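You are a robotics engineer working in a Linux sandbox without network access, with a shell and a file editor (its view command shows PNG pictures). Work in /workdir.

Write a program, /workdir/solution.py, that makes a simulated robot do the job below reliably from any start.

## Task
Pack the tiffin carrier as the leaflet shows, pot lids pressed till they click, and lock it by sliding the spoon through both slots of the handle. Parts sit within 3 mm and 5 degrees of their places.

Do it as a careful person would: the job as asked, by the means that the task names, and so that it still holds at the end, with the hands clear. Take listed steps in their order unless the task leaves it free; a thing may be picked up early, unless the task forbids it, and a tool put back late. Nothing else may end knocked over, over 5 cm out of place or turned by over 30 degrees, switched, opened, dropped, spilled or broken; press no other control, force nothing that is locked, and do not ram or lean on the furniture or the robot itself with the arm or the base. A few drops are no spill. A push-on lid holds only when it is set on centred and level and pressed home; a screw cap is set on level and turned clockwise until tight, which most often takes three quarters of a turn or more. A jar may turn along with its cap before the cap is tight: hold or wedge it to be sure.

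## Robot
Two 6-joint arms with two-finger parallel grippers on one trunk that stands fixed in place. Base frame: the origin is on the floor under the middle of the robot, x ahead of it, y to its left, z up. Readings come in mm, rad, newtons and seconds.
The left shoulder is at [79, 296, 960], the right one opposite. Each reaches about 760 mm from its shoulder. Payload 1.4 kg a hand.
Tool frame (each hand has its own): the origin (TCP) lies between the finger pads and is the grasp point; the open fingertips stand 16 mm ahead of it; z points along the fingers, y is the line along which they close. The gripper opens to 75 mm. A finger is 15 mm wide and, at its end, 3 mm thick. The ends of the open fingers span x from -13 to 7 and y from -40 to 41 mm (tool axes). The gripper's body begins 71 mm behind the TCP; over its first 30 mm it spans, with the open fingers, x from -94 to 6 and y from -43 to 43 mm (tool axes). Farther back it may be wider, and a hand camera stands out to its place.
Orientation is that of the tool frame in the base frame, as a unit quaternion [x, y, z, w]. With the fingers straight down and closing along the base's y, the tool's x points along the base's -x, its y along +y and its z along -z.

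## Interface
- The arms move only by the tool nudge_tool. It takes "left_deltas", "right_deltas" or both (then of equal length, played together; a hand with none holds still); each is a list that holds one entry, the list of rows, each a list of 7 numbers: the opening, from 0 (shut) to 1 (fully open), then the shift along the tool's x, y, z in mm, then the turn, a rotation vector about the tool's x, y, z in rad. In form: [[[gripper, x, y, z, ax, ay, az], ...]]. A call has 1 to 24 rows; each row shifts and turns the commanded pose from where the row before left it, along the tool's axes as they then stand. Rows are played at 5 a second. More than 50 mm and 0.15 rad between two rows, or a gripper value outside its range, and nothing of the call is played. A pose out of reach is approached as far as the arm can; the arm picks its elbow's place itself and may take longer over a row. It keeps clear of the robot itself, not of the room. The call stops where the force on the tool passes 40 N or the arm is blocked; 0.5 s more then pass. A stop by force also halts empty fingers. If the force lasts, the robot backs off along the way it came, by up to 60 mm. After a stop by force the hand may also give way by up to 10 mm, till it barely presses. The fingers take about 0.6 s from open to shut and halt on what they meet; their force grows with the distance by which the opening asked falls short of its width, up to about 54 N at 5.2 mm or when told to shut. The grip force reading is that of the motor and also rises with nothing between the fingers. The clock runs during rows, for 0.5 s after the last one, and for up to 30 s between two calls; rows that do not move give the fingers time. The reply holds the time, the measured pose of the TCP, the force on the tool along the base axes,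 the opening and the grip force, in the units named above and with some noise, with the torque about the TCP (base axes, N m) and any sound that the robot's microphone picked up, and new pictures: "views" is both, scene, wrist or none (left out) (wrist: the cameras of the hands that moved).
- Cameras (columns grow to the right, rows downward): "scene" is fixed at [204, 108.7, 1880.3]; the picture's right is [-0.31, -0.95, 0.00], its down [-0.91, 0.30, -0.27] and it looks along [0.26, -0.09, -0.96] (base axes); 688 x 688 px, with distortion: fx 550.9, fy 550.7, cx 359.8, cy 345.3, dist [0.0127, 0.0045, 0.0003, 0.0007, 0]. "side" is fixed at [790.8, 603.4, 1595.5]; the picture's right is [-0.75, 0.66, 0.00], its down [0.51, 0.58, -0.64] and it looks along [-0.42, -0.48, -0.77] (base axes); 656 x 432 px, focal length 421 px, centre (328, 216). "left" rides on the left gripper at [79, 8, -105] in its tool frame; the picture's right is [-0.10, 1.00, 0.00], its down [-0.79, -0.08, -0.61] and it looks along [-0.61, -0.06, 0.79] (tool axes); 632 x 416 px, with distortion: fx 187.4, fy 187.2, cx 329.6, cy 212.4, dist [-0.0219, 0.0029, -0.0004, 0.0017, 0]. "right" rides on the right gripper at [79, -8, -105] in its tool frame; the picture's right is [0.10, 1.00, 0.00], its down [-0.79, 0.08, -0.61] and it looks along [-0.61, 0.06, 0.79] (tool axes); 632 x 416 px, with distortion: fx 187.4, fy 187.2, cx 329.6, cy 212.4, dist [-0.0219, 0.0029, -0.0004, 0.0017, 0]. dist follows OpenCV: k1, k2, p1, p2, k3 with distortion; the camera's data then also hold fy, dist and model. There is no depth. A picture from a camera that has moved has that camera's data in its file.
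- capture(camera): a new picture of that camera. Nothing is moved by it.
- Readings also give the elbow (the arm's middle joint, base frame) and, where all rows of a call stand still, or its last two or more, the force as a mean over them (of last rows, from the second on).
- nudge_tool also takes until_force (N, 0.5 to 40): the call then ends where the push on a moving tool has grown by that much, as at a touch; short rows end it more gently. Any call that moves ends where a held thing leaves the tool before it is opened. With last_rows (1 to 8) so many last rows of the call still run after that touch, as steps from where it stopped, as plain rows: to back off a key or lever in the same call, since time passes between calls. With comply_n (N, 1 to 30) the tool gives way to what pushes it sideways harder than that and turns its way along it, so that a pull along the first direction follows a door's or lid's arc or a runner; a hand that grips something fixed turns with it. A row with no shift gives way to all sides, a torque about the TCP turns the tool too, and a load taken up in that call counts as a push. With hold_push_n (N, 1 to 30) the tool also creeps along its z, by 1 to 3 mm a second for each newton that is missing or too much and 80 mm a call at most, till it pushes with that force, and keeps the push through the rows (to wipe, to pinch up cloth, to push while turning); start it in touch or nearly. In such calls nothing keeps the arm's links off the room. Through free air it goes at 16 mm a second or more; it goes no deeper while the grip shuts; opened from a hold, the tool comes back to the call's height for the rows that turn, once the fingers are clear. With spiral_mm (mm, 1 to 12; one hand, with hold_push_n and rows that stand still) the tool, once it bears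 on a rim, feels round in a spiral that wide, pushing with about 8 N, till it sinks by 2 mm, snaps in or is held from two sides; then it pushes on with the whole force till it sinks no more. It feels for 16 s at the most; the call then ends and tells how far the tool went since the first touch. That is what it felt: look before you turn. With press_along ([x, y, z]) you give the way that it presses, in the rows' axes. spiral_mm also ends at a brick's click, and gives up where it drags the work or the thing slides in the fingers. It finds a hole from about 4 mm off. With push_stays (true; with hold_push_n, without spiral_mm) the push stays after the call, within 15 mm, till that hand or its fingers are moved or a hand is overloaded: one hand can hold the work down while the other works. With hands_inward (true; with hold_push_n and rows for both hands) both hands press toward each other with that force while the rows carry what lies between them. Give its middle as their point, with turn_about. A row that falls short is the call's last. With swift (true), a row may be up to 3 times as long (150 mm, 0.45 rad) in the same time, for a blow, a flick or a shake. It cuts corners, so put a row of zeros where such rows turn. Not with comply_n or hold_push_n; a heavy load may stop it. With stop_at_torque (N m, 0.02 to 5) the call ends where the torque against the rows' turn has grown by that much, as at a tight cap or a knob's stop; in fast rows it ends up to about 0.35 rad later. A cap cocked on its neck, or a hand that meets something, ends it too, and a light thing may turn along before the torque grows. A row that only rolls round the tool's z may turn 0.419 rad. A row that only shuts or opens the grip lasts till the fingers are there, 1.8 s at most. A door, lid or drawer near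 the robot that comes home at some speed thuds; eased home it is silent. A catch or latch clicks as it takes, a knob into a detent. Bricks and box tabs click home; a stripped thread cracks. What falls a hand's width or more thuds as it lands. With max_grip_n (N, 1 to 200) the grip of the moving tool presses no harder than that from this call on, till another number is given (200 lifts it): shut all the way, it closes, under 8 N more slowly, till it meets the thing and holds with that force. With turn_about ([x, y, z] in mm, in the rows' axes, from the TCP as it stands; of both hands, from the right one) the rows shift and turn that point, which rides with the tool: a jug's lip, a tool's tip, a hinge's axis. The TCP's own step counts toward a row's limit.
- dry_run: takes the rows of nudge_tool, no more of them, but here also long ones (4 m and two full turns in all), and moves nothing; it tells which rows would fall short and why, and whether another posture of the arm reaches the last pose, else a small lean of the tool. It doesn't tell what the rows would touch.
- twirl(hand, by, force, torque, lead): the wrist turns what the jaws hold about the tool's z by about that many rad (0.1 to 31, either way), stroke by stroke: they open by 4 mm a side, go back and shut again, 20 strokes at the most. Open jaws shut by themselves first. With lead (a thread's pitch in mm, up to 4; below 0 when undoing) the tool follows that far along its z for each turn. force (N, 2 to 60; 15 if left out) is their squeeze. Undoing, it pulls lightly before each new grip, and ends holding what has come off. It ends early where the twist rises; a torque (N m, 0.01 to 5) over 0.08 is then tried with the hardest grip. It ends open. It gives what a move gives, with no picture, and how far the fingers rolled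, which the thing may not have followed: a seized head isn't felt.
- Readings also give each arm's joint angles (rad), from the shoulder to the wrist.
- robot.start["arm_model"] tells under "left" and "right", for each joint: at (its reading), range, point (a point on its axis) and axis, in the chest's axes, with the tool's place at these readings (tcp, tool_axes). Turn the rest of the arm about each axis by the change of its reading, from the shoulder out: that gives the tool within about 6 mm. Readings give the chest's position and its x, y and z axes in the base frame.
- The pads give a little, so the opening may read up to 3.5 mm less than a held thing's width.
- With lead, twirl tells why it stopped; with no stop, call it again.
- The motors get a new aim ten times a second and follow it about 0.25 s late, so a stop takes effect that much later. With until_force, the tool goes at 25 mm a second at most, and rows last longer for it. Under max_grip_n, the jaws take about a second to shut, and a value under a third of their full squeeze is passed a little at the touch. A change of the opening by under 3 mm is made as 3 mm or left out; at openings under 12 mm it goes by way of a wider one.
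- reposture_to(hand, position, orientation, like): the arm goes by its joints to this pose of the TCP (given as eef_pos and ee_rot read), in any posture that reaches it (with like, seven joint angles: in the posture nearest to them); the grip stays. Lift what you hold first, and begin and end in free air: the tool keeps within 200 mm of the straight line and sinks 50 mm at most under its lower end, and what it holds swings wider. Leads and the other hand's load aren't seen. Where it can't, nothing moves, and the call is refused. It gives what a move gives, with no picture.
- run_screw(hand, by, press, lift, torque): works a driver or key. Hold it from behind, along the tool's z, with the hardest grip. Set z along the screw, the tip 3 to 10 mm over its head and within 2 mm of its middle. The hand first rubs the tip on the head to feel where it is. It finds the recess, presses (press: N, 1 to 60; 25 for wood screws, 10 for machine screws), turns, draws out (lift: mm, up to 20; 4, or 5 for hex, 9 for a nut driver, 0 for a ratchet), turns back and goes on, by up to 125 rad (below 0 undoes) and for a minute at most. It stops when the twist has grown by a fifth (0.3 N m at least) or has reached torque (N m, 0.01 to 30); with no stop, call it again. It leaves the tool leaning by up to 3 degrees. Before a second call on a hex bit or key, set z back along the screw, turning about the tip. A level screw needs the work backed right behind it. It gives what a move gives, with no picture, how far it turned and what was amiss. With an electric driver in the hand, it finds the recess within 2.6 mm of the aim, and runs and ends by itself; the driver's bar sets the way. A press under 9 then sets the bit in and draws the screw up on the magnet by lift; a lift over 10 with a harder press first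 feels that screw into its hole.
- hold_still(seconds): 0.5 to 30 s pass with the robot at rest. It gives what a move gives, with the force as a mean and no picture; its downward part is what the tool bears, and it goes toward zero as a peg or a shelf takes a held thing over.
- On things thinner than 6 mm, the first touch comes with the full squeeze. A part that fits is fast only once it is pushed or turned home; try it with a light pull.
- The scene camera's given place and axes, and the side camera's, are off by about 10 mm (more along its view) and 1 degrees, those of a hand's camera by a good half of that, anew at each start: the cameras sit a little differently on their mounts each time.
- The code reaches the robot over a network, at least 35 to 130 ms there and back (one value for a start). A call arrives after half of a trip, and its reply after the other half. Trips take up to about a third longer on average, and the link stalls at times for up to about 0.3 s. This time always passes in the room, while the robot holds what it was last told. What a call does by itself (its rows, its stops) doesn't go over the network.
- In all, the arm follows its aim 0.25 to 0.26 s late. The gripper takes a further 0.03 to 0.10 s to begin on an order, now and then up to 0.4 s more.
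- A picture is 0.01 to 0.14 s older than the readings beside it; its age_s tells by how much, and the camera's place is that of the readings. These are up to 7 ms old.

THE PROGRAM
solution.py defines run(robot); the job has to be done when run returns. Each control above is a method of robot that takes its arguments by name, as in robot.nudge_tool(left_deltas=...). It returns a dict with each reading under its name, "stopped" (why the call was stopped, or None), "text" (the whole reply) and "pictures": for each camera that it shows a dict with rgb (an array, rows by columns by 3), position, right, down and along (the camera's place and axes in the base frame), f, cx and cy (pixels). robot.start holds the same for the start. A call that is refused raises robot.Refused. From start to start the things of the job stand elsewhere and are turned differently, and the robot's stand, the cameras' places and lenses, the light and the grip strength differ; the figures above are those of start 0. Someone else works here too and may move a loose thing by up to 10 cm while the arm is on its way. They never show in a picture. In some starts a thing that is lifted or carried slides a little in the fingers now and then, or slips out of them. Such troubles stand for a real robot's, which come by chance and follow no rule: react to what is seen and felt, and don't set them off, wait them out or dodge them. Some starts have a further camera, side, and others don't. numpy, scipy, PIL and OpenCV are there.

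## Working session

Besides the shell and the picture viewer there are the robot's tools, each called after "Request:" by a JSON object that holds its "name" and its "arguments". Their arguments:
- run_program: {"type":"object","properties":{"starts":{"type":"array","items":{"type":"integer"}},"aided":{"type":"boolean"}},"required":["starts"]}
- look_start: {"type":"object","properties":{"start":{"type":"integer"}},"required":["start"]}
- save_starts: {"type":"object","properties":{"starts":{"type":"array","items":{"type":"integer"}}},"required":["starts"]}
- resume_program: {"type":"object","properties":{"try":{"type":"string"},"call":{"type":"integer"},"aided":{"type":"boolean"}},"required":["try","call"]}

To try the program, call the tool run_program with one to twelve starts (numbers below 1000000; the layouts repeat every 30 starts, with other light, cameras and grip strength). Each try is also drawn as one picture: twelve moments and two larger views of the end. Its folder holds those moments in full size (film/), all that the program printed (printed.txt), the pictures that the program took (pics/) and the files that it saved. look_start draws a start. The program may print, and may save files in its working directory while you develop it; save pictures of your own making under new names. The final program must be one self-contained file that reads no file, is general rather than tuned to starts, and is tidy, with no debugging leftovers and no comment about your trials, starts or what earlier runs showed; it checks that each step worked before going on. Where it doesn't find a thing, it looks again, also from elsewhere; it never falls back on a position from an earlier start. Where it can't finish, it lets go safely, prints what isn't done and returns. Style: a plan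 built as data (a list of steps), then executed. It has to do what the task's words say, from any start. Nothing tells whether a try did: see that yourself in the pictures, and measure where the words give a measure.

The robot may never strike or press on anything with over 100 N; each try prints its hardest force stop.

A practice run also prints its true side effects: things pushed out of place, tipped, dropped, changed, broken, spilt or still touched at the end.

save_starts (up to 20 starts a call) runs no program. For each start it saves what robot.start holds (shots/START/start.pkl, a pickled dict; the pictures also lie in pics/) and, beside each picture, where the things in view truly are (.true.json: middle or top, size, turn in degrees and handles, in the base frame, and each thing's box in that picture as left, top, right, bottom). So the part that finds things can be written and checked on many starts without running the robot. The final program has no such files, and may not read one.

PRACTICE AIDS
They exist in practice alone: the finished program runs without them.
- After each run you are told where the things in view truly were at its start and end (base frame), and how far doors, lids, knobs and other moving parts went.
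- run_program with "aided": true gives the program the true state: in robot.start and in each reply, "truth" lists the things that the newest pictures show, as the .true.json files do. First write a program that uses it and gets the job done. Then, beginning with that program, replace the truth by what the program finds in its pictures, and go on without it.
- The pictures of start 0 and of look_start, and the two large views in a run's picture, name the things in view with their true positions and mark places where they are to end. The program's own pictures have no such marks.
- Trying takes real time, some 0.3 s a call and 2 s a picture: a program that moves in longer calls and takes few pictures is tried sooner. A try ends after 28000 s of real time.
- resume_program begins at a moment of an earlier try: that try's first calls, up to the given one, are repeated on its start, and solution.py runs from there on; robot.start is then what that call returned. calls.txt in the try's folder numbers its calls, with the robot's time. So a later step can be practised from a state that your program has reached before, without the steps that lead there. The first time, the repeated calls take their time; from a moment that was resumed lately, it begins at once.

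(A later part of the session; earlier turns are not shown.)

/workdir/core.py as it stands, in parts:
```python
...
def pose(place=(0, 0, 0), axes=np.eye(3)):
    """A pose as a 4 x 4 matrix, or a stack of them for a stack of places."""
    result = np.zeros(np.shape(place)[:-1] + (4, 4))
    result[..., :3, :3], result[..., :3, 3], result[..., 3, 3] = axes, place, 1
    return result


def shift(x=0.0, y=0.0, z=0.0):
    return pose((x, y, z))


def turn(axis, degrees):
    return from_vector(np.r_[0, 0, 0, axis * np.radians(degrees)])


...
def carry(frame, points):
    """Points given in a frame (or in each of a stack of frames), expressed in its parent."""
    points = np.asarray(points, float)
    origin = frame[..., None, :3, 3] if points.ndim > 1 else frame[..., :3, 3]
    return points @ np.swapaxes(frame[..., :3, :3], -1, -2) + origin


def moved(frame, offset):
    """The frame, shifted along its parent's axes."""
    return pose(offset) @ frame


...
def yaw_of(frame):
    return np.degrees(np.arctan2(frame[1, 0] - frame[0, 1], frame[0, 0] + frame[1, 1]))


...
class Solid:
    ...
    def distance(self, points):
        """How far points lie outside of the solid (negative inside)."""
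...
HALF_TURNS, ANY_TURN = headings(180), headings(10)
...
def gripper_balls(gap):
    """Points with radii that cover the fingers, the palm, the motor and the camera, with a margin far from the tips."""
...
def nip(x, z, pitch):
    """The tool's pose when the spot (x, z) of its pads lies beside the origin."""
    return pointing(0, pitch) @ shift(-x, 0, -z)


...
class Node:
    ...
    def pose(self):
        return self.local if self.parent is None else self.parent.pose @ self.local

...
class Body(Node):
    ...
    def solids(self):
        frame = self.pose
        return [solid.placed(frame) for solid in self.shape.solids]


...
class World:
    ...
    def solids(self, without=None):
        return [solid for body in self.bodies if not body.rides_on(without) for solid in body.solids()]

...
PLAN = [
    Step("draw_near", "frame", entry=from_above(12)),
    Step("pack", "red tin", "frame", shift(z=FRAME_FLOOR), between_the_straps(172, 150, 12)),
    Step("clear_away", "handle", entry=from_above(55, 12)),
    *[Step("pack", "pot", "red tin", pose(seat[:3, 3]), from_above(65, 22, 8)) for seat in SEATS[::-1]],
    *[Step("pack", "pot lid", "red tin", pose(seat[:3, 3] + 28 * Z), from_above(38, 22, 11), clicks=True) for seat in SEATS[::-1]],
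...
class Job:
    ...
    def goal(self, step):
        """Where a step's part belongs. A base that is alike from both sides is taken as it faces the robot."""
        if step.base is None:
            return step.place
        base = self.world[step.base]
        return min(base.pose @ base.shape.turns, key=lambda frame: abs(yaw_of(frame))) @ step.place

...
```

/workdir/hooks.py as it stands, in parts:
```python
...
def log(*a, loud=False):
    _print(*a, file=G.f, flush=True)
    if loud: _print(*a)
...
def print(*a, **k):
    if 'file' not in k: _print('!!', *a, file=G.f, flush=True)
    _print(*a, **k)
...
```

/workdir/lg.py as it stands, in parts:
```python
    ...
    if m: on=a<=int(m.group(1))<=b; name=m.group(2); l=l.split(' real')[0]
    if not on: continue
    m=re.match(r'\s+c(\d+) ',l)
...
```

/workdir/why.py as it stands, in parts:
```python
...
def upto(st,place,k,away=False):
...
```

```bash
cd /workdir; export OMP_NUM_THREADS=1; cat > t1.py <<'EOF'
from why import *
square=lambda f: min(f.pose@HALF_TURNS,key=lambda T:abs(yaw_of(T)))
import why as W; W.square=square
job,w=upto(4,(-35,0,-16),12,True); arm=w.arms[1]
S=[s for n in ('green tin','divider') for s in w[n].solids()]; goal=job.goal(PLAN[14])
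def clr(T,gap):
    own=gripper_balls(gap); P=carry(T,own[:,:3]); return np.min([s.distance(P)-own[:,3] for s in S])
for nx,nz,gap in (1.5,12,41),(3.5,13.5,40):
  for r in (0,):
    print('nip',nx,nz,'roll',r,'rows: pitch; cols: heading relative to outward 0..180 step 10')
    for p in range(-10,51,10):
        row=[]
        for h in range(0,181,10):
            T=goal@turn(Z,h)@shift(z=17.3)@turn(X,r)@nip(nx,nz,p)
            row.append(next((d for d in range(0,40) if clr(moved(T,d*Z),gap)>1.2),40))
        print('%3d'%p,' '.join('%2d'%d for d in row))
EOF
python3 t1.py; grep -h "WAY.*laddoo" runs/02[689]*/log.txt | awk '{print $8, $(NF-4), $(NF-5)}' | head -0; python3 lad.py laddoo 026 028 029 | tail -100 | cut -c1-150 | head -5; cat lad.py
```

```text
nip 1.5 12 roll 0 rows: pitch; cols: heading relative to outward 0..180 step 10
-10 31 31 33 34 34 36 36 36 35 33 30 25 25 26 26 26 25 23 22
  0 25 27 29 31 31 34 34 34 33 30 25 25 26 25 25 25 25 22 21
 10 18 22 26 27 28 29 31 31 28 27 23 26 26 26 26 25 24 21 19
 20 15 21 26 27 27 26 26 26 25 24 27 28 27 27 26 25 24 19 18
 30 17 21 24 27 27 27 25 23 22 26 29 30 30 28 27 25 23 21 14
 40 19 22 24 27 27 27 26 23 25 30 32 32 32 31 29 28 26 24 21
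 50 20 23 25 26 27 27 27 24 28 33 34 35 34 34 33 32 30 29 27
nip 3.5 13.5 roll 0 rows: pitch; cols: heading relative to outward 0..180 step 10
-10 30 32 33 34 35 36 36 35 35 32 29 22 23 23 25 25 24 22 22
  0 26 27 29 30 32 33 33 33 32 28 24 19 23 23 24 24 24 21 20
 10 18 22 25 26 27 30 30 30 26 25 17 19 23 24 23 23 23 21 19
 20 10 16 20 23 24 24 26 24 23 18 22 22 23 24 24 22 22 21 17
 30 14 17 20 23 24 24 22 21 19 23 24 26 24 24 24 22 21 19 14
 40 16 19 21 22 24 24 22 20 22 26 28 29 29 28 26 25 23 21 18
 50 18 20 21 22 24 24 22 21 25 29 31 31 31 31 30 29 27 26 24
026:31 o r d24 h59 p50 r-10 [ 0 35] pre -0.7 -0.5 post 0.1 0.0 tilt 0
026:31 o r d24 h-21 p40 r-10 [  0 -35] pre 0.0 -0.1 post 0.0 -0.1 tilt 0
026:31 w r d24 h-21 p50 r0 [35  0] pre 2.7 -1.1 post 3.0 -2.0 tilt 0
026:31 w r d24 h-21 p40 r0 [-35   0] pre 1.2 -0.6 post 0.2 -1.0 tilt 0
026:33 o r d24 h75 p49 r-10 [ 0 35] pre 1.2 -0.1 post 1.2 -0.1 tilt 1
# lad.py kind runs: true offsets from the goal before and after the release, in the axes of the hand's heading
import sys,re,glob,pickle,numpy as np
kind=sys.argv[1]; A=[]
for d in sorted(sum((glob.glob(f'runs/{r}*') for r in sys.argv[2:]),[])):
    last=None
    for l in open(d+'/log.txt'):
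        m=re.match(r' WAY (.*) (left|right) cost ([\d.]+) drop (\d+).* put h(-?\d+) p(-?\d+) r(-?\d+)',l)
        if m: way=m.groups()
        m=re.search(r'^   c\d+ .* T\[(\S+) (\S+) (\S+) y',l)
        if m: last=np.array(m.groups(),float)
        m=re.match(r'  LOOK (\d+)',l)
        if m: n=int(m.group(1))
        m=re.match(r'  TRUE (.*'+kind+r') \[(\S+) (\S+) (\S+)\].* est \[(\S+) (\S+) .* goal \[(\S+) (\S+)',l)
        if m:
            truth=pickle.load(open(f'{d}/L{n:03d}.pkl','rb'))[2]; g=[t for t in truth if t['name']=='green tin']
            if not g: continue
            g=g[0]; a=np.radians((g['yaw']+180)%180-90); R=np.array([[np.cos(a),-np.sin(a)],[np.sin(a),np.cos(a)]]); v=np.array(m.groups()[1:],float)
            h=np.radians(float(way[4])); H=np.array([[np.cos(h),np.sin(h)],[-np.sin(h),np.cos(h)]])
            goal=np.array(g['centre'][:2])+R@v[5:7]; pre=H@(last[:2]-goal); post=H@R@(v[:2]-v[5:7]); A.append(np.r_[pre,post])
            print(d[5:].replace('_start',':'),way[0][0],way[1][0],'d'+way[3],'h%s p%s r%s'%way[4:],v[5:7].astype(int),'pre %.1f %.1f post %.1f %.1f'%(*pre,*post),'tilt',g['tilt'])
A=np.array(A); ok=np.abs(A).max(1)<6; print(A[ok].mean(0).round(2),A[ok].std(0).round(2),(A[ok,2:]-A[ok,:2]).std(0).round(2))
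```

```bash
cd /workdir; cat > t2.py <<'EOF'
import re,glob,numpy as np
for f in sorted(glob.glob('runs/02[689]*/log.txt')):
    name=''; out=[]; way=None
    for l in open(f):
        if l.startswith('STEP'): name=l.split(' call')[0]
        if 'laddoo' not in name: continue
        m=re.match(r' WAY (.*) (left|right) cost ([\d.]+) drop (\d+).* pick h(-?\d+) p(-?\d+) r(-?\d+) put h(-?\d+) p(-?\d+) r(-?\d+)',l)
        if m: way=m.groups(); tl=[]; miss=None
        m=re.match(r'   creep -> \[(\S+) (\S+) (\S+)\]',l)
        if m and not tl and 'GRIP' not in way:
            miss=np.array(m.groups(),float)
        if "'max_grip_n': 3" in l: way=way+('GRIP',)
        m=re.match(r'\s+c(\d+) .*T\[.* t(\d+)\]',l)
        if m: tl.append(int(m.group(2)))
        m=re.match(r'  TRUE .* tilt (\d+)',l)
        if m and way:
            h=np.radians(float(way[4])); out.append(f'd{way[3]}r{way[6]} m{miss@[-np.sin(h),np.cos(h),0]:.1f} t{tl[0]},{tl[-1]}'+('!!!' if int(m.group(1))>10 else ''))
    if out: print(f[5:-8].replace('_start',':'),' | '.join(out))
EOF
python3 t2.py
```

```text
026:31 d24r-10 m-1.0 t0,0 | d24r-10 m0.7 t1,1 | d24r-0 m0.6 t1,1 | d24r0 m0.3 t0,1
026:33 d24r-10 m-0.2 t0,1 | d24r-10 m-0.5 t0,1 | d24r-0 m-0.1 t1,1 | d24r0 m-0.2 t0,1
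026:35 d24r-10 m-0.3 t1,1 | d24r-10 m-0.4 t1,1 | d24r-0 m0.6 t0,1 | d20r0 m-0.4 t0,1
026:37 d24r-10 m0.3 t0,1 | d24r-10 m-0.3 t1,1 | d24r0 m-0.6 t0,1 | d24r0 m0.3 t0,2
026:43 d24r-10 m0.6 t0,3 | d20r-10 m0.8 t1,2!!! | d24r0 m0.1 t0,2 | d24r-0 m-0.1 t0,2
026:52 d24r-10 m-0.5 t1,1 | d24r-10 m-0.3 t2,1 | d24r-0 m-0.2 t0,1 | d20r0 m0.4 t0,1
028:32 d24r-5 m0.2 t0,1 | d24r-5 m-0.0 t0,1 | d20r-0 m0.5 t0,1 | d16r5 m0.6 t0,2
028:33 d24r-5 m0.0 t0,1 | d29r-5 m-0.3 t0,1 | d24r5 m-0.4 t0,1 | d20r5 m-0.5 t0,1
028:34 d24r-5 m0.8 t0,1 | d20r5 m-0.3 t0,1 | d24r-5 m0.0 t1,1 | d20r-0 m0.4 t0,1
028:46 d24r5 m0.2 t1,1 | d20r-5 m0.8 t0,1 | d24r5 m-0.1 t1,2 | d20r0 m1.0 t0,1
029:55 d24r-10 m-0.4 t0,1 | d29r-10 m0.7 t0,1 | d24r0 m0.0 t0,1 | d20r-0 m0.3 t0,1
029:60 d29r10 m0.5 t1,1 | d29r10 m0.5 t1,1
029:63 d29r-10 m0.2 t1,1 | d29r-10 m0.6 t0,1 | d29r0 m0.4 t4,6!!! | d20r5 m0.5 t0,1
029:65 d24r-5 m0.5 t0,1 | d24r-10 m-0.1 t1,1 | d24r-0 m0.0 t0,1 | d16r-5 m-0.1 t0,1
029:68 d29r-10 m-0.5 t1,1 | d24r-10 m0.4 t0,1 | d24r-0 m0.2 t0,1 | d20r-0 m0.2 t0,1
029:73 d20r-10 m-0.6 t0,1 | d29r-10 m0.1 t0,1 | d24r5 m-0.4 t0,1 | d20r0 m0.1 t1,1
029:78 d20r-5 m-0.2 t1,1 | d24r-10 m0.3 t1,1 | d20r0 m-0.2 t0,1 | d20r0 m-0.1 t1,1
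029:82 d24r-10 m-0.7 t0,1!!! | d24r-10 m-0.5 t0,1 | d24r0 m0.1 t1,0 | d20r5 m0.5 t0,0
029:89 d24r-5 m-0.1 t1,2 | d24r-10 m0.5 t0,1 | d24r0 m0.5 t0,1 | d20r0 m0.3 t1,2
```

```bash
cd /workdir; grep "REHEARSE\|FRAME" runs/029_start61/log.txt | head -11 | cut -c1-90; python3 lg.py 029_start61 3 3 | cut -c1-170 | grep -v "^LOOK" | head -28; python3 lad.py roll 029
```

```text
 REHEARSE [564.9 -44.2 759.0 0.1 0.1 0.3] 228.0 cpu 49
 REHEARSE [529.9 -44.2 759.0 0.1 0.2 -15.7] 2.8 cpu 57
  FRAME [532.9 -44.9 759.0 0.2 -0.0 166.0]
  FRAME [530.2 -45.1 759.2 0.2 0.2 164.1] | red tin [-1.6 0.7 3.7 -0.2 -0.0 -179.5] T[550 
 REHEARSE [441.4 -45.3 758.9 -0.1 -0.1 0.0] 46.7 cpu 72
 REHEARSE [451.5 298.9 759.1 0.0 0.0 0.0] 23.6 cpu 79
  FRAME [530.4 -44.9 759.1 0.3 0.1 164.4] | red tin [-1.7 0.6 3.6 -0.4 0.1 -179.5] T[550 -
  FRAME [535.6 -49.1 759.0 0.1 0.1 165.2] | red tin [-1.6 0.4 3.6 -0.2 -0.1 -179.9] T[550 
  FRAME [530.0 -41.3 758.8 0.1 0.0 164.3] | pot [79.0 197.9 -0.1 -0.1 -0.1 -164.3] T[419 -
  FRAME [529.8 -42.7 759.0 0.3 0.2 163.9] | pot [15.3 -27.9 7.3 0.1 -0.5 -109.7] T[542 -18
  FRAME [515.6 -51.5 758.5 0.2 -0.1 168.7] | pot [18.9 -27.2 7.8 0.3 -0.8 -109.8] T[521 -2
STEP 3 pot call 88
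WAY pot left cost 19.4 drop 0 from [ 401.4 -209.2  758.9] pick h-50 p40 r0 put h-75 p40 r-0 grip [-5.4  0.  41.8]
c89 l12 [400.8 -204.5 860.5] lag [-2.8 -0.6 -3.4] 0.2 F [-2 3 0] g27.8
c90 l1 [399.8 -204.4 858.6] lag [-1.9 -0.7 -1.6] 0.1 F [1 -2 -1] g52.0
c92 l1 [398.6 -204.9 856.7] lag [-2.8 -0.7 -2.0] 0.4 F [-0 0 1] g52.0
c94 l2 [397.9 -205.8 829.5] lag [-2.7 -0.4 -2.5] 0.4 F [-0 0 2] g52.0
c95 l3 [397.1 -206.2 800.5] lag [-3.2 -0.3 -2.1] 0.6 F [0 0 2] g52.0
c96 l2 [396.3 -205.8 799.8] lag [-2.4 -0.8 -1.5] 0.2 F [-1 2 -0] g38.7
c97 l4 [394.8 -204.3 849.0] lag [-1.6 -2.0 3.6] 0.2 F [1 1 -2] g38.7 T[417 -212 825 y0 t1]
!! pot: the left arm finds no clear way
c99 l1 [395.8 -205.5 856.1] lag [-1.1 -2.3 1.0] 0.5 F [-4 6 0] g38.7 T[419 -214 836 y0 t1]
c100 l1 [396.2 -206.5 845.1] lag [-1.7 -1.0 -1.3] 0.2 F [-1 1 -1] g38.7 T[418 -214 823 y0 t1]
c101 l2 [395.7 -206.0 829.6] lag [-1.1 -1.2 -1.8] 0.3 F [1 1 0] g38.7 T[418 -214 807 y0 t1]
c102 l2 [396.2 -206.2 813.4] lag [-1.0 -1.2 -0.6] 0.3 F [1 0 0] g38.7 T[418 -214 791 y0 t1]
c103 l1 [397.2 -206.4 800.4] lag [-1.6 -1.2 -1.1] 0.4 F [-0 -0 0] g38.7 T[419 -215 778 y0 t1]
c104 l1 [396.5 -205.9 798.1] lag [-0.9 -1.6 1.2] 0.3 F [0 -1 0] g42.9
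c105 l2 [396.9 -206.5 825.1] lag [-2.0 -0.7 2.1] 0.3 F [-3 5 -1] g42.9
c106 l22 [140.4 503.3 1007.1] lag [-0.1 0.3 2.7] 0.5 F [0 0 0] g42.9
locate ['pot'] 1
c108 r11 [323.7 -229.0 1008.9] lag [-0.4 -1.5 0.3] 0.3 F [-3 -1 -2] g19.8
c110 r11 [142.2 -505.1 1009.3] lag [-0.4 0 -0.2] 0.4 F [-1 2 -1] g19.8
WAY pot left cost 19.4 drop 4 from [ 399.7 -209.4  759. ] pick h-50 p40 r0 put h-75 p40 r0 grip [-5.4  0.  41.8]
c111 l22 [396.6 -205.4 860.7] lag [-1.5 -0.2 -3.0] 0.4 F [-3 3 0] g42.9
c112 l1 [397.1 -205.2 858.3] lag [-2.0 -0.3 -0.5] 0.3 F [0 -0 -1] g51.7
c114 l3 [397.3 -206.0 831.1] lag [-1.7 0.1 -1.9] 0.6 F [0 -1 2] g51.7
c115 l3 [397.2 -205.5 800.1] lag [-2.2 0.1 -0.9] 0.5 F [3 -4 -1] g51.7
c116 l2 [397.4 -205.7 799.7] lag [-2.4 0.2 -0.6] 0.2 F [-2 1 0] g39.0
c117 l4 [396.2 -203.9 850.2] lag [-0.8 -1.7 3.4] 0.2 F [0 -0 -2] g39.0 T[417 -212 826 y0 t1]
029:55 r r d8 h73 p41 r-11 [34  0] pre 1.1 1.1 post 1.4 0.1 tilt 1
029:55 r r d8 h73 p31 r-10 [0 0] pre 1.9 0.6 post 1.9 0.6 tilt 1
029:55 r r d8 h74 p41 r10 [-34   0] pre 0.4 -2.7 post 0.1 -1.7 tilt 1
029:63 r r d8 h79 p39 r-21 [34  0] pre -1.5 3.0 post -1.4 2.0 tilt 1
029:63 r r d8 h79 p40 r-10 [0 0] pre -2.3 1.6 post -3.1 0.5 tilt 1
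029:63 r r d16 h79 p30 r-10 [-34   0] pre -2.2 0.3 post -1.6 -2.6 tilt 1
029:65 r r d8 h78 p30 r-11 [34  0] pre -1.8 1.0 post -0.6 0.3 tilt 1
029:65 r r d8 h78 p40 r-0 [0 0] pre -1.7 -1.4 post -1.8 -1.4 tilt 1
029:65 r r d8 h78 p40 r10 [-34   0] pre -3.1 -2.1 post -2.2 -1.8 tilt 1
029:68 r r d8 h117 p19 r-20 [34  0] pre -1.0 0.0 post -0.1 -0.4 tilt 1
029:68 r r d8 h117 p19 r-20 [0 0] pre -0.4 1.3 post 0.0 0.0 tilt 1
029:68 r r d16 h-63 p1 r10 [-34   0] pre -1.1 0.9 post -1.6 2.3 tilt 1
029:73 r r d8 h72 p41 r-10 [34  0] pre 0.8 2.0 post -0.2 -1.4 tilt 1
029:73 r r d8 h72 p31 r-10 [0 0] pre -0.3 1.0 post 0.0 0.0 tilt 1
029:73 r r d8 h73 p41 r10 [-34   0] pre -0.2 -0.8 post -0.4 0.2 tilt 1
029:78 r r d8 h67 p19 r-10 [34  0] pre 0.3 2.6 post 0.3 2.6 tilt 1
029:78 r r d8 h67 p19 r0 [0 0] pre 0.3 -31.4 post 0.3 -31.4 tilt 1
029:78 r r d8 h67 p19 r10 [-34   0] pre -0.9 -34.4 post -0.9 -34.4 tilt 1
029:82 r r d8 h88 p40 r-10 [34  0] pre 0.6 1.0 post 0.6 1.0 tilt 0
029:82 r r d8 h88 p30 r-10 [0 0] pre 0.9 3.0 post 1.0 2.0 tilt 0
029:82 r r d8 h88 p40 r10 [-34   0] pre 0.5 -2.0 post 0.4 -1.0 tilt 0
029:89 r r d8 h75 p39 r-11 [34  0] pre 0.9 2.0 post 1.4 0.1 tilt 1
029:89 r r d8 h75 p40 r-10 [0 0] pre 1.7 1.5 post 2.2 -0.4 tilt 1
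029:89 r r d16 h74 p40 r-1 [-34   0] pre 1.5 0.8 post 1.8 -0.2 tilt 1
[-0.24  0.68 -0.08  0.03] [1.39 1.56 1.38 1.35] [0.51 1.2 ]
```

```bash
cd /workdir; python3 lg.py 028_start32 11 11 | cut -c1-200 | grep -B7 -m1 "^!!"; python3 lg.py 028_start32 11 11 | grep -m1 WAY;  python3 lg.py 024_start13 0 22 | cut -c1-200 | grep -B7 -m1 "^!! divider"; python3 lg.py 029_start63 21 21 | cut -c1-200 | grep -B7 -m1 "^!!"; python3 lg.py 029_start78 12 13 | cut -c1-200 | grep -B7 -m1 "^!!"
```

```text
right_finger_force: 39.3
right_joint angles: [0.272, -0.127, 0, 2.447, 038, 1.166, -0.346]
right_elbow: [47.0, -304.1, 1222.1]
right joints allow a turn about the tool's z of: [2.443, -1.745]
chest position: [0.1, 0.1, 960.2]
chest axes: [[1.0, 0, 0], [0, 1.0, 0], [0, 0, 1.0]]
stopped in row 6 (right hand): the held thing left the tool; the commanded pose is now the measured one
!! divider: the right arm was stopped: stopped in row 6 (right hand): the held thing left the tool; the commanded pose is now the measured one
WAY divider right cost 9.4 drop 0 from [ 490.9 -239.8  758.7] pick h45 p50 r-0 put h44 p51 r-0 grip [23.6 23.6 35.6]
right_joint angles: [0.18, 0.194, 0, 1.874, 0.452, 1.175, -0.492]
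right_elbow: [129.0, -287.2, 1219.0]
right joints allow a turn about the tool's z of: [2.618, -1.571]
chest position: [0, 0, 960.1]
chest axes: [[1.0, 0, 0], [0, 1.0, 0], [0, 0, 1.0]]
heard: thud
stopped in row 7 (right hand): the held thing left the tool; the commanded pose is now the measured one
!! divider: the right arm was stopped: stopped in row 7 (right hand): the held thing left the tool; the commanded pose is now the measured one
right_finger_force: 0.1
right_joint angles: [-0.12, 0.286, 0, 2.232, 098, 1.669, 03]
right_elbow: [154.0, -311.1, 1213.0]
right joints allow a turn about the tool's z of: [2.094, -2.094]
chest position: [0, -0.1, 960]
chest axes: [[1.0, 0, 0], [0, 1.0, 0], [0, 0, 1.0]]
stopped in row 4 (right hand): the held thing left the tool; the commanded pose is now the measured one
!! orange laddoo: the right arm was stopped: stopped in row 4 (right hand): the held thing left the tool; the commanded pose is now the measured one
```

```bash
cd /workdir; sed -i "s/^    if not on: continue/    if not on or re.match(r'(left|right|chest|time_s|stopped|heard)',l): continue/" lg.py; python3 lg.py 028_start32 11 11 | cut -c1-200 | grep -B6 -A3 -m1 "^!!";  python3 lg.py 024_start13 0 22 | cut -c1-200 | grep -B5 -m1 "^!! divider"; python3 lg.py 029_start63 21 21 | cut -c1-200 | grep -B7 -A3 -m1 "^!!"; python3 lg.py 029_start78 12 13 | cut -c1-200 | grep -B4 -A4 -m1 "^!!"
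```

```text
c246 r2 [514.9 -214.4 794.7] lag [0.3 -0.2 -0.6] 0.5 F [-1 0 1] g23.0
c247 r1 [515.0 -216.6 794.3] lag [0 0.7 -0.5] 0.6 F [-1 0 1] g23.0
c248 r2 [514.0 -216.5 793.4] lag [1.0 0.6 0.5] 0.1 F [-1 -1 1] g1.7
c249 r4 [512.5 -216.7 846.6] lag [1.6 1.0 1.4] 0.2 F [0 1 -2] g1.7 T[497 -240 830 y1 t1]
LOOK 57 c250 r h[0.3 0.8 0] fg0.61  | divider 344 s0.51 d[-0.1 0.1 0.1 0.3 0.5 -0.1]
c251 r11 [382.7 -155.7 910.4] lag [7.2 131.0 9.2] 0.8 F [2 0 -0] g0 T[454 -167 777 y-22 t0] STOP the right arm was stopped: stopped in row 6 (right hand): the held thing left the tool; the commanded p
!! divider: the right arm was stopped: stopped in row 6 (right hand): the held thing left the tool; the commanded pose is now the measured one
c252 r1 [382.6 -155.5 910.3] lag [0.1 -0.2 0.1] 0 F [0 0 -0] g13.0
c253 r17 [143.3 -505.1 1006.9] lag [-0.3 1.3 2.8] 0.3 F [-0 2 -1] g13.0
locate ['divider'] 1
c287 r2 [614.7 -265.3 823.6] lag [0.6 1.5 -0.3] 0.4 F [1 -0 0] g22.9
c288 r3 [615.0 -265.0 796.2] lag [0 1.0 -0.9] 0.4 F [0 0 0] g22.9
c289 r2 [614.6 -265.1 795.0] lag [0.4 1.1 0.3] 0.1 F [1 0 0] g1.7
c290 r4 [613.7 -265.9 847.7] lag [1.1 2.0 1.8] 0.3 F [-3 0 -0] g1.7 T[598 -290 830 y0 t1]
c291 r18 [463.0 -175.6 938.0] lag [108.7 122.3 -16.6] 13.6 F [4 0 -0] g0 T[491 -223 777 y2 t0] STOP the right arm was stopped: stopped in row 7 (right hand): the held thing left the tool; the commande
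!! divider: the right arm was stopped: stopped in row 7 (right hand): the held thing left the tool; the commanded pose is now the measured one
c302 r3 [494.3 -372.7 813.0] lag [2.1 0.3 0.1] 0.3 F [1 1 0] g48.6
c303 r2 [494.7 -375.4 786.6] lag [1.7 -0.1 -0.3] 0.4 F [-0 0 2] g48.6
c304 r2 [494.9 -375.2 785.8] lag [1.5 -0.3 0.5] 0.1 F [1 -0 0] g36.9
c305 r4 [495.0 -375.8 839.7] lag [1.7 0.5 0.9] 0.1 F [1 -1 0] g32.6 T[469 -363 777 y6 t0] STOP the right arm was stopped: stopped in row 4 (right hand): the held thing left the tool; the commanded pos
!! orange laddoo: the right arm was stopped: stopped in row 4 (right hand): the held thing left the tool; the commanded pose is now the measured one
c306 r1 [495.0 -375.7 839.5] lag [0 -0.1 0.2] 0 F [-0 -0 -1] g40.7
c307 r10 [143.9 -506.1 1007.6] lag [-0.8 1.6 1.0] 0.3 F [-0 2 -1] g40.7
locate ['orange laddoo'] 1
LOOK 80 c308 scene  | orange laddoo 70 s0.42 d[-0.3 0.7 0 0 0 0]
```

```bash
cd /workdir; python3 lg.py 029_start63 2 2 | cut -c1-190 | grep -B7 -A3 -m1 "^!!"; echo;  python3 lg.py 029_start82 22 22 | cut -c1-190 | grep -B14 -m1 "^!!"; echo; python3 lg.py 026_start52 4 4 | cut -c1-190 | grep -B5 -A1 -m1 "^!!"; echo; python3 lg.py 029_start82 1 1 | cut -c1-190 | sed -n 8,14p;  echo; python3 lg.py 029_start78 4 4 | cut -c1-190 | grep "T\[" | head -9
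```

```text
c66 l18 [422.9 50 883.5] lag [0.8 1.0 -1.5] 0.5 F [-1 2 0] g16.8
c67 l1 [423.1 50 883.3] lag [0.7 1.0 -1.3] 0.2 F [-0 0 -1] g28.8
LOOK 20 c68 l h[0.2 0.3 0.5] fg0.54  | handle 400 s0.38 d[0.1 0.2 0 0.1 0 -0.2]
c69 l2 [437.7 49.7 858.2] lag [0.3 1.2 -0.8] 0.4 F [1 -1 0] g28.8
c70 l2 [451.4 50.4 835.2] lag [0.1 1.7 -1.5] 0.4 F [-2 0 0] g28.8
c71 l2 [452.0 50.3 835.0] lag [-0.5 1.8 -1.3] 0.3 F [0 -0 0] g17.1
c72 l4 [451.3 51.4 888.3] lag [0.9 0.4 0.5] 0.3 F [-1 1 -1] g0 T[458 43 798 y-94 t0] STOP the left arm was stopped: stopped in row 4 (left hand): the held thing left the tool; the commanded 
!! handle: the left arm was stopped: stopped in row 4 (left hand): the held thing left the tool; the commanded pose is now the measured one
c73 l1 [451.3 51.5 887.9] lag [0 -0.1 0.4] 0.2 F [-0 -0 -0] g27.0
c74 l22 [142.7 505.8 1008.1] lag [-0.9 -0.1 -0.3] 0.3 F [-1 -0 -1] g27.0
locate ['handle'] 1

c488 r1 [286.0 -71.0 839.3] lag [2.4 1.5 -2.5] 0.3 F [-0 -1 1] g45.6
LOOK 132 c489 r h[-0.6 0 0.3] fg0.39  | spoon 239 s0.53 d[0.1 0 0 0 0 0.1] | frame 634 s0.23 d[0.2 -0.1 -0.1 0.1 0 1.1]
c490 r1 [287.3 -69.7 837.0] lag [2.3 1.6 -1.7] 0.1 F [-2 -1 0] g45.6
LOOK 133 c491 r h[-0.2 0.1 -0.1] fg0.39  | spoon 239 s0.52 d[-0.1 -0.3 0 0 0 0]
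c492 r2 [288.4 -68.2 809.7] lag [1.1 0.2 -2.0] 0.1 F [-0 0 0] g45.6
c493 r3 [288.7 -67.5 779.8] lag [0.4 -0.5 -0.5] 0.1 F [-1 1 1] g45.6
c494 r1 [288.5 -67.6 779.9] lag [-0.1 -1.0 0.4] 0.2 F [0 -0 -0] g45.6
c495 r1 [286.8 -68.5 780.1] lag [1.1 -0.7 1.1] 0.4 F [0 1 -1] g45.6
c496 r2 [286.4 -69.0 780.4] lag [1.5 -0.2 0.8] 0.4 F [0 -0 1] g32.4
c497 r4 [285.7 -71.1 835.1] lag [1.5 1.2 0.9] 0.4 F [0 0 -1] g32.4 T[273 26 829 y-90 t0]
LOOK 134 c498 r h[0.2 0 0.2] fg0.42
LOOK 135 c498 r h[0 0 0] fg0.42
LOOK 136 c498 r h[0 0 0] fg0.42  | spoon 133 s0.22 d[0 0 0.1 0 0 0]
LOOK 137 c498 r h[0 0 0] fg0.42  | spoon 134 s0.23 d[-0.8 2.7 -2.0 -1.3 -1.3 0.5]
!! spoon: the spoon is not where it was

LOOK 16 c72 r h[0.4 -0.4 -0.2] fg0.41  | pot 288 s0.33 d[0.3 0.1 0 0 0 0]
c73 r2 [306.4 -218.5 828.2] lag [0.6 1.3 0.3] 0.4 F [-0 -0 2] g51.8
c74 r3 [305.5 -216.1 800.6] lag [0.4 1.1 0.3] 0.3 F [-0 -0 1] g51.8
c75 r2 [305.0 -215.7 800.1] lag [0.9 0.7 0.8] 0.1 F [1 -1 0] g38.7
c76 r4 [305.4 -214.1 853.7] lag [0.2 -0.6 1.7] 0.4 F [0 -0 -2] g37.1 T[320 -184 776 y-89 t0] STOP the right arm was stopped: stopped in row 4 (right hand): the held thing left the tool; the 
!! pot: the right arm was stopped: stopped in row 4 (right hand): the held thing left the tool; the commanded pose is now the measured one
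c77 r1 [305.3 -214.1 853.5] lag [0.1 0 0.2] 0.1 F [-0 -1 -1] g43.2

c18 l2 [320.6 373.6 813.5] lag [0.5 2.5 -1.2] 0.5 F [0 -1 0] g3.2
c19 l4 [318.9 374.4 866.9] lag [1.9 0.5 1.0] 0.5 F [-0 -1 -4] g2.8 T[369 392 841 y-93 t1]
LOOK 7 c20 l h[-0.3 -0.6 0.1] fg0.46  | red tin 1459 s0.46 d[1.8 -2.1 1.2 0 -1.2 -2.6]
c21 l15 [358.4 28.3 990.5] lag [1.2 0.1 0.5] 0.7 F [-2 2 -3] g2.8 T[407 52 959 y-91 t2]
LOOK 8 c22 l h[2.3 2.3 2.2] fg0.47  | red tin 1458 s0.45 d[0 -0.6 0.1 -0.4 0 -0.5] | frame 429 s0.40 d[-2.2 0 -0.1 -0.1 0.1 -0.1]
c23 l1 [356.4 28.5 988.4] lag [1.0 -0.3 2.5] 0.9 F [2 -1 -1] g2.8 T[405 52 959 y-90 t1]
c24 l3 [394.7 29.1 989.8] lag [2.5 -1.1 1.1] 0.9 F [-2 1 -2] g2.8 T[442 51 961 y-90 t1]

c111 r4 [349.0 -362.5 853.2] lag [0.9 0.1 2.4] 0.3 F [-0 -0 -1] g38.9 T[318 -355 829 y-90 t0]
c114 r29 [417.5 -28.6 913.9] lag [-0.2 1.4 1.0] 0.4 F [-1 -1 -1] g38.7 T[392 -15 890 y44 t1]
c115 r5 [466.1 -28.7 872.9] lag [0.6 1.5 1.4] 0.5 F [-3 -1 -1] g38.7 T[440 -16 849 y44 t1]
c117 r4 [466.5 -27.8 830] lag [0.9 0.3 1.3] 0.3 F [-2 -2 -0] g38.7 T[442 -15 807 y44 t1]
c118 r1 [466.6 -29.5 829.1] lag [1.0 1.2 2.1] 0.4 F [-2 -1 -1] g38.7 T[441 -16 805 y44 t1]
c120 r1 [466.3 -26.8 816.4] lag [1.2 2.4 1.5] 0.3 F [-3 -3 0] g38.7 T[443 -15 793 y41 t1]
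c121 r1 [466.6 -25.8 815.9] lag [1.0 2.3 1.5] 0.5 F [-3 -3 1] g38.7 T[443 -14 792 y41 t1]
c123 r1 [470 -18.8 812.0] lag [-2.9 -0.1 -2.9] 0.8 F [-4 -5 4] g38.9 T[446 -8 791 y39 t5]
c124 r1 [470.7 -17.8 811.4] lag [-6.3 -2.9 -5.4] 1.8 F [-4 -2 5] g38.9 T[446 -7 790 y39 t7]
```

```bash
cd /workdir; ls; wc -l src/*.py
```

```text
a1.py
a2.py
build.sh
cal.json
cal.pkl
cal.py
cal2.py
cal3.py
calshapes.py
cams.pkl
cmp.py
core.py
crop.py
dev.py
e.py
e1.py
e2.py
e3.py
e4.py
e5.py
e6.py
e7.py
ed.py
explib.py
extra.py
fit0.py
fs.py
fs2.py
fs3.py
g1.pkl
g1.py
geo.py
hooks.py
kin.py
lad.py
lad2.py
lad3.py
lad_looks.pkl
lad_prof.pkl
lagstat.py
lg.py
m1.py
m2.py
m3.py
mk.py
mont.py
off.py
ov.py
ov2.py
params.json
pics
reg.pkl
rt.py
runs
sc.py
sc2.py
sc3.py
sc4.py
shots
sl.py
solution.py
src
src_old1
src_old2
src_old3
src_old4
src_old5
src_old6
start0
sv.py
sv2.py
t.py
t1.py
t2.py
t3.py
t4.py
thr.py
tilt.py
tl.py
tp.py
tr.py
ts.py
tsv.py
tt.py
tw.py
v
why.py
x_dry.py
x_k.py
  283 src/s1_geometry.py
  228 src/s2_parts.py
  130 src/s3_pictures.py
   88 src/s4_arms.py
  261 src/s5_belief.py
   75 src/s6_search.py
  296 src/s7_world.py
  121 src/s8_planning.py
  470 src/s9_job.py
 1952 total
```

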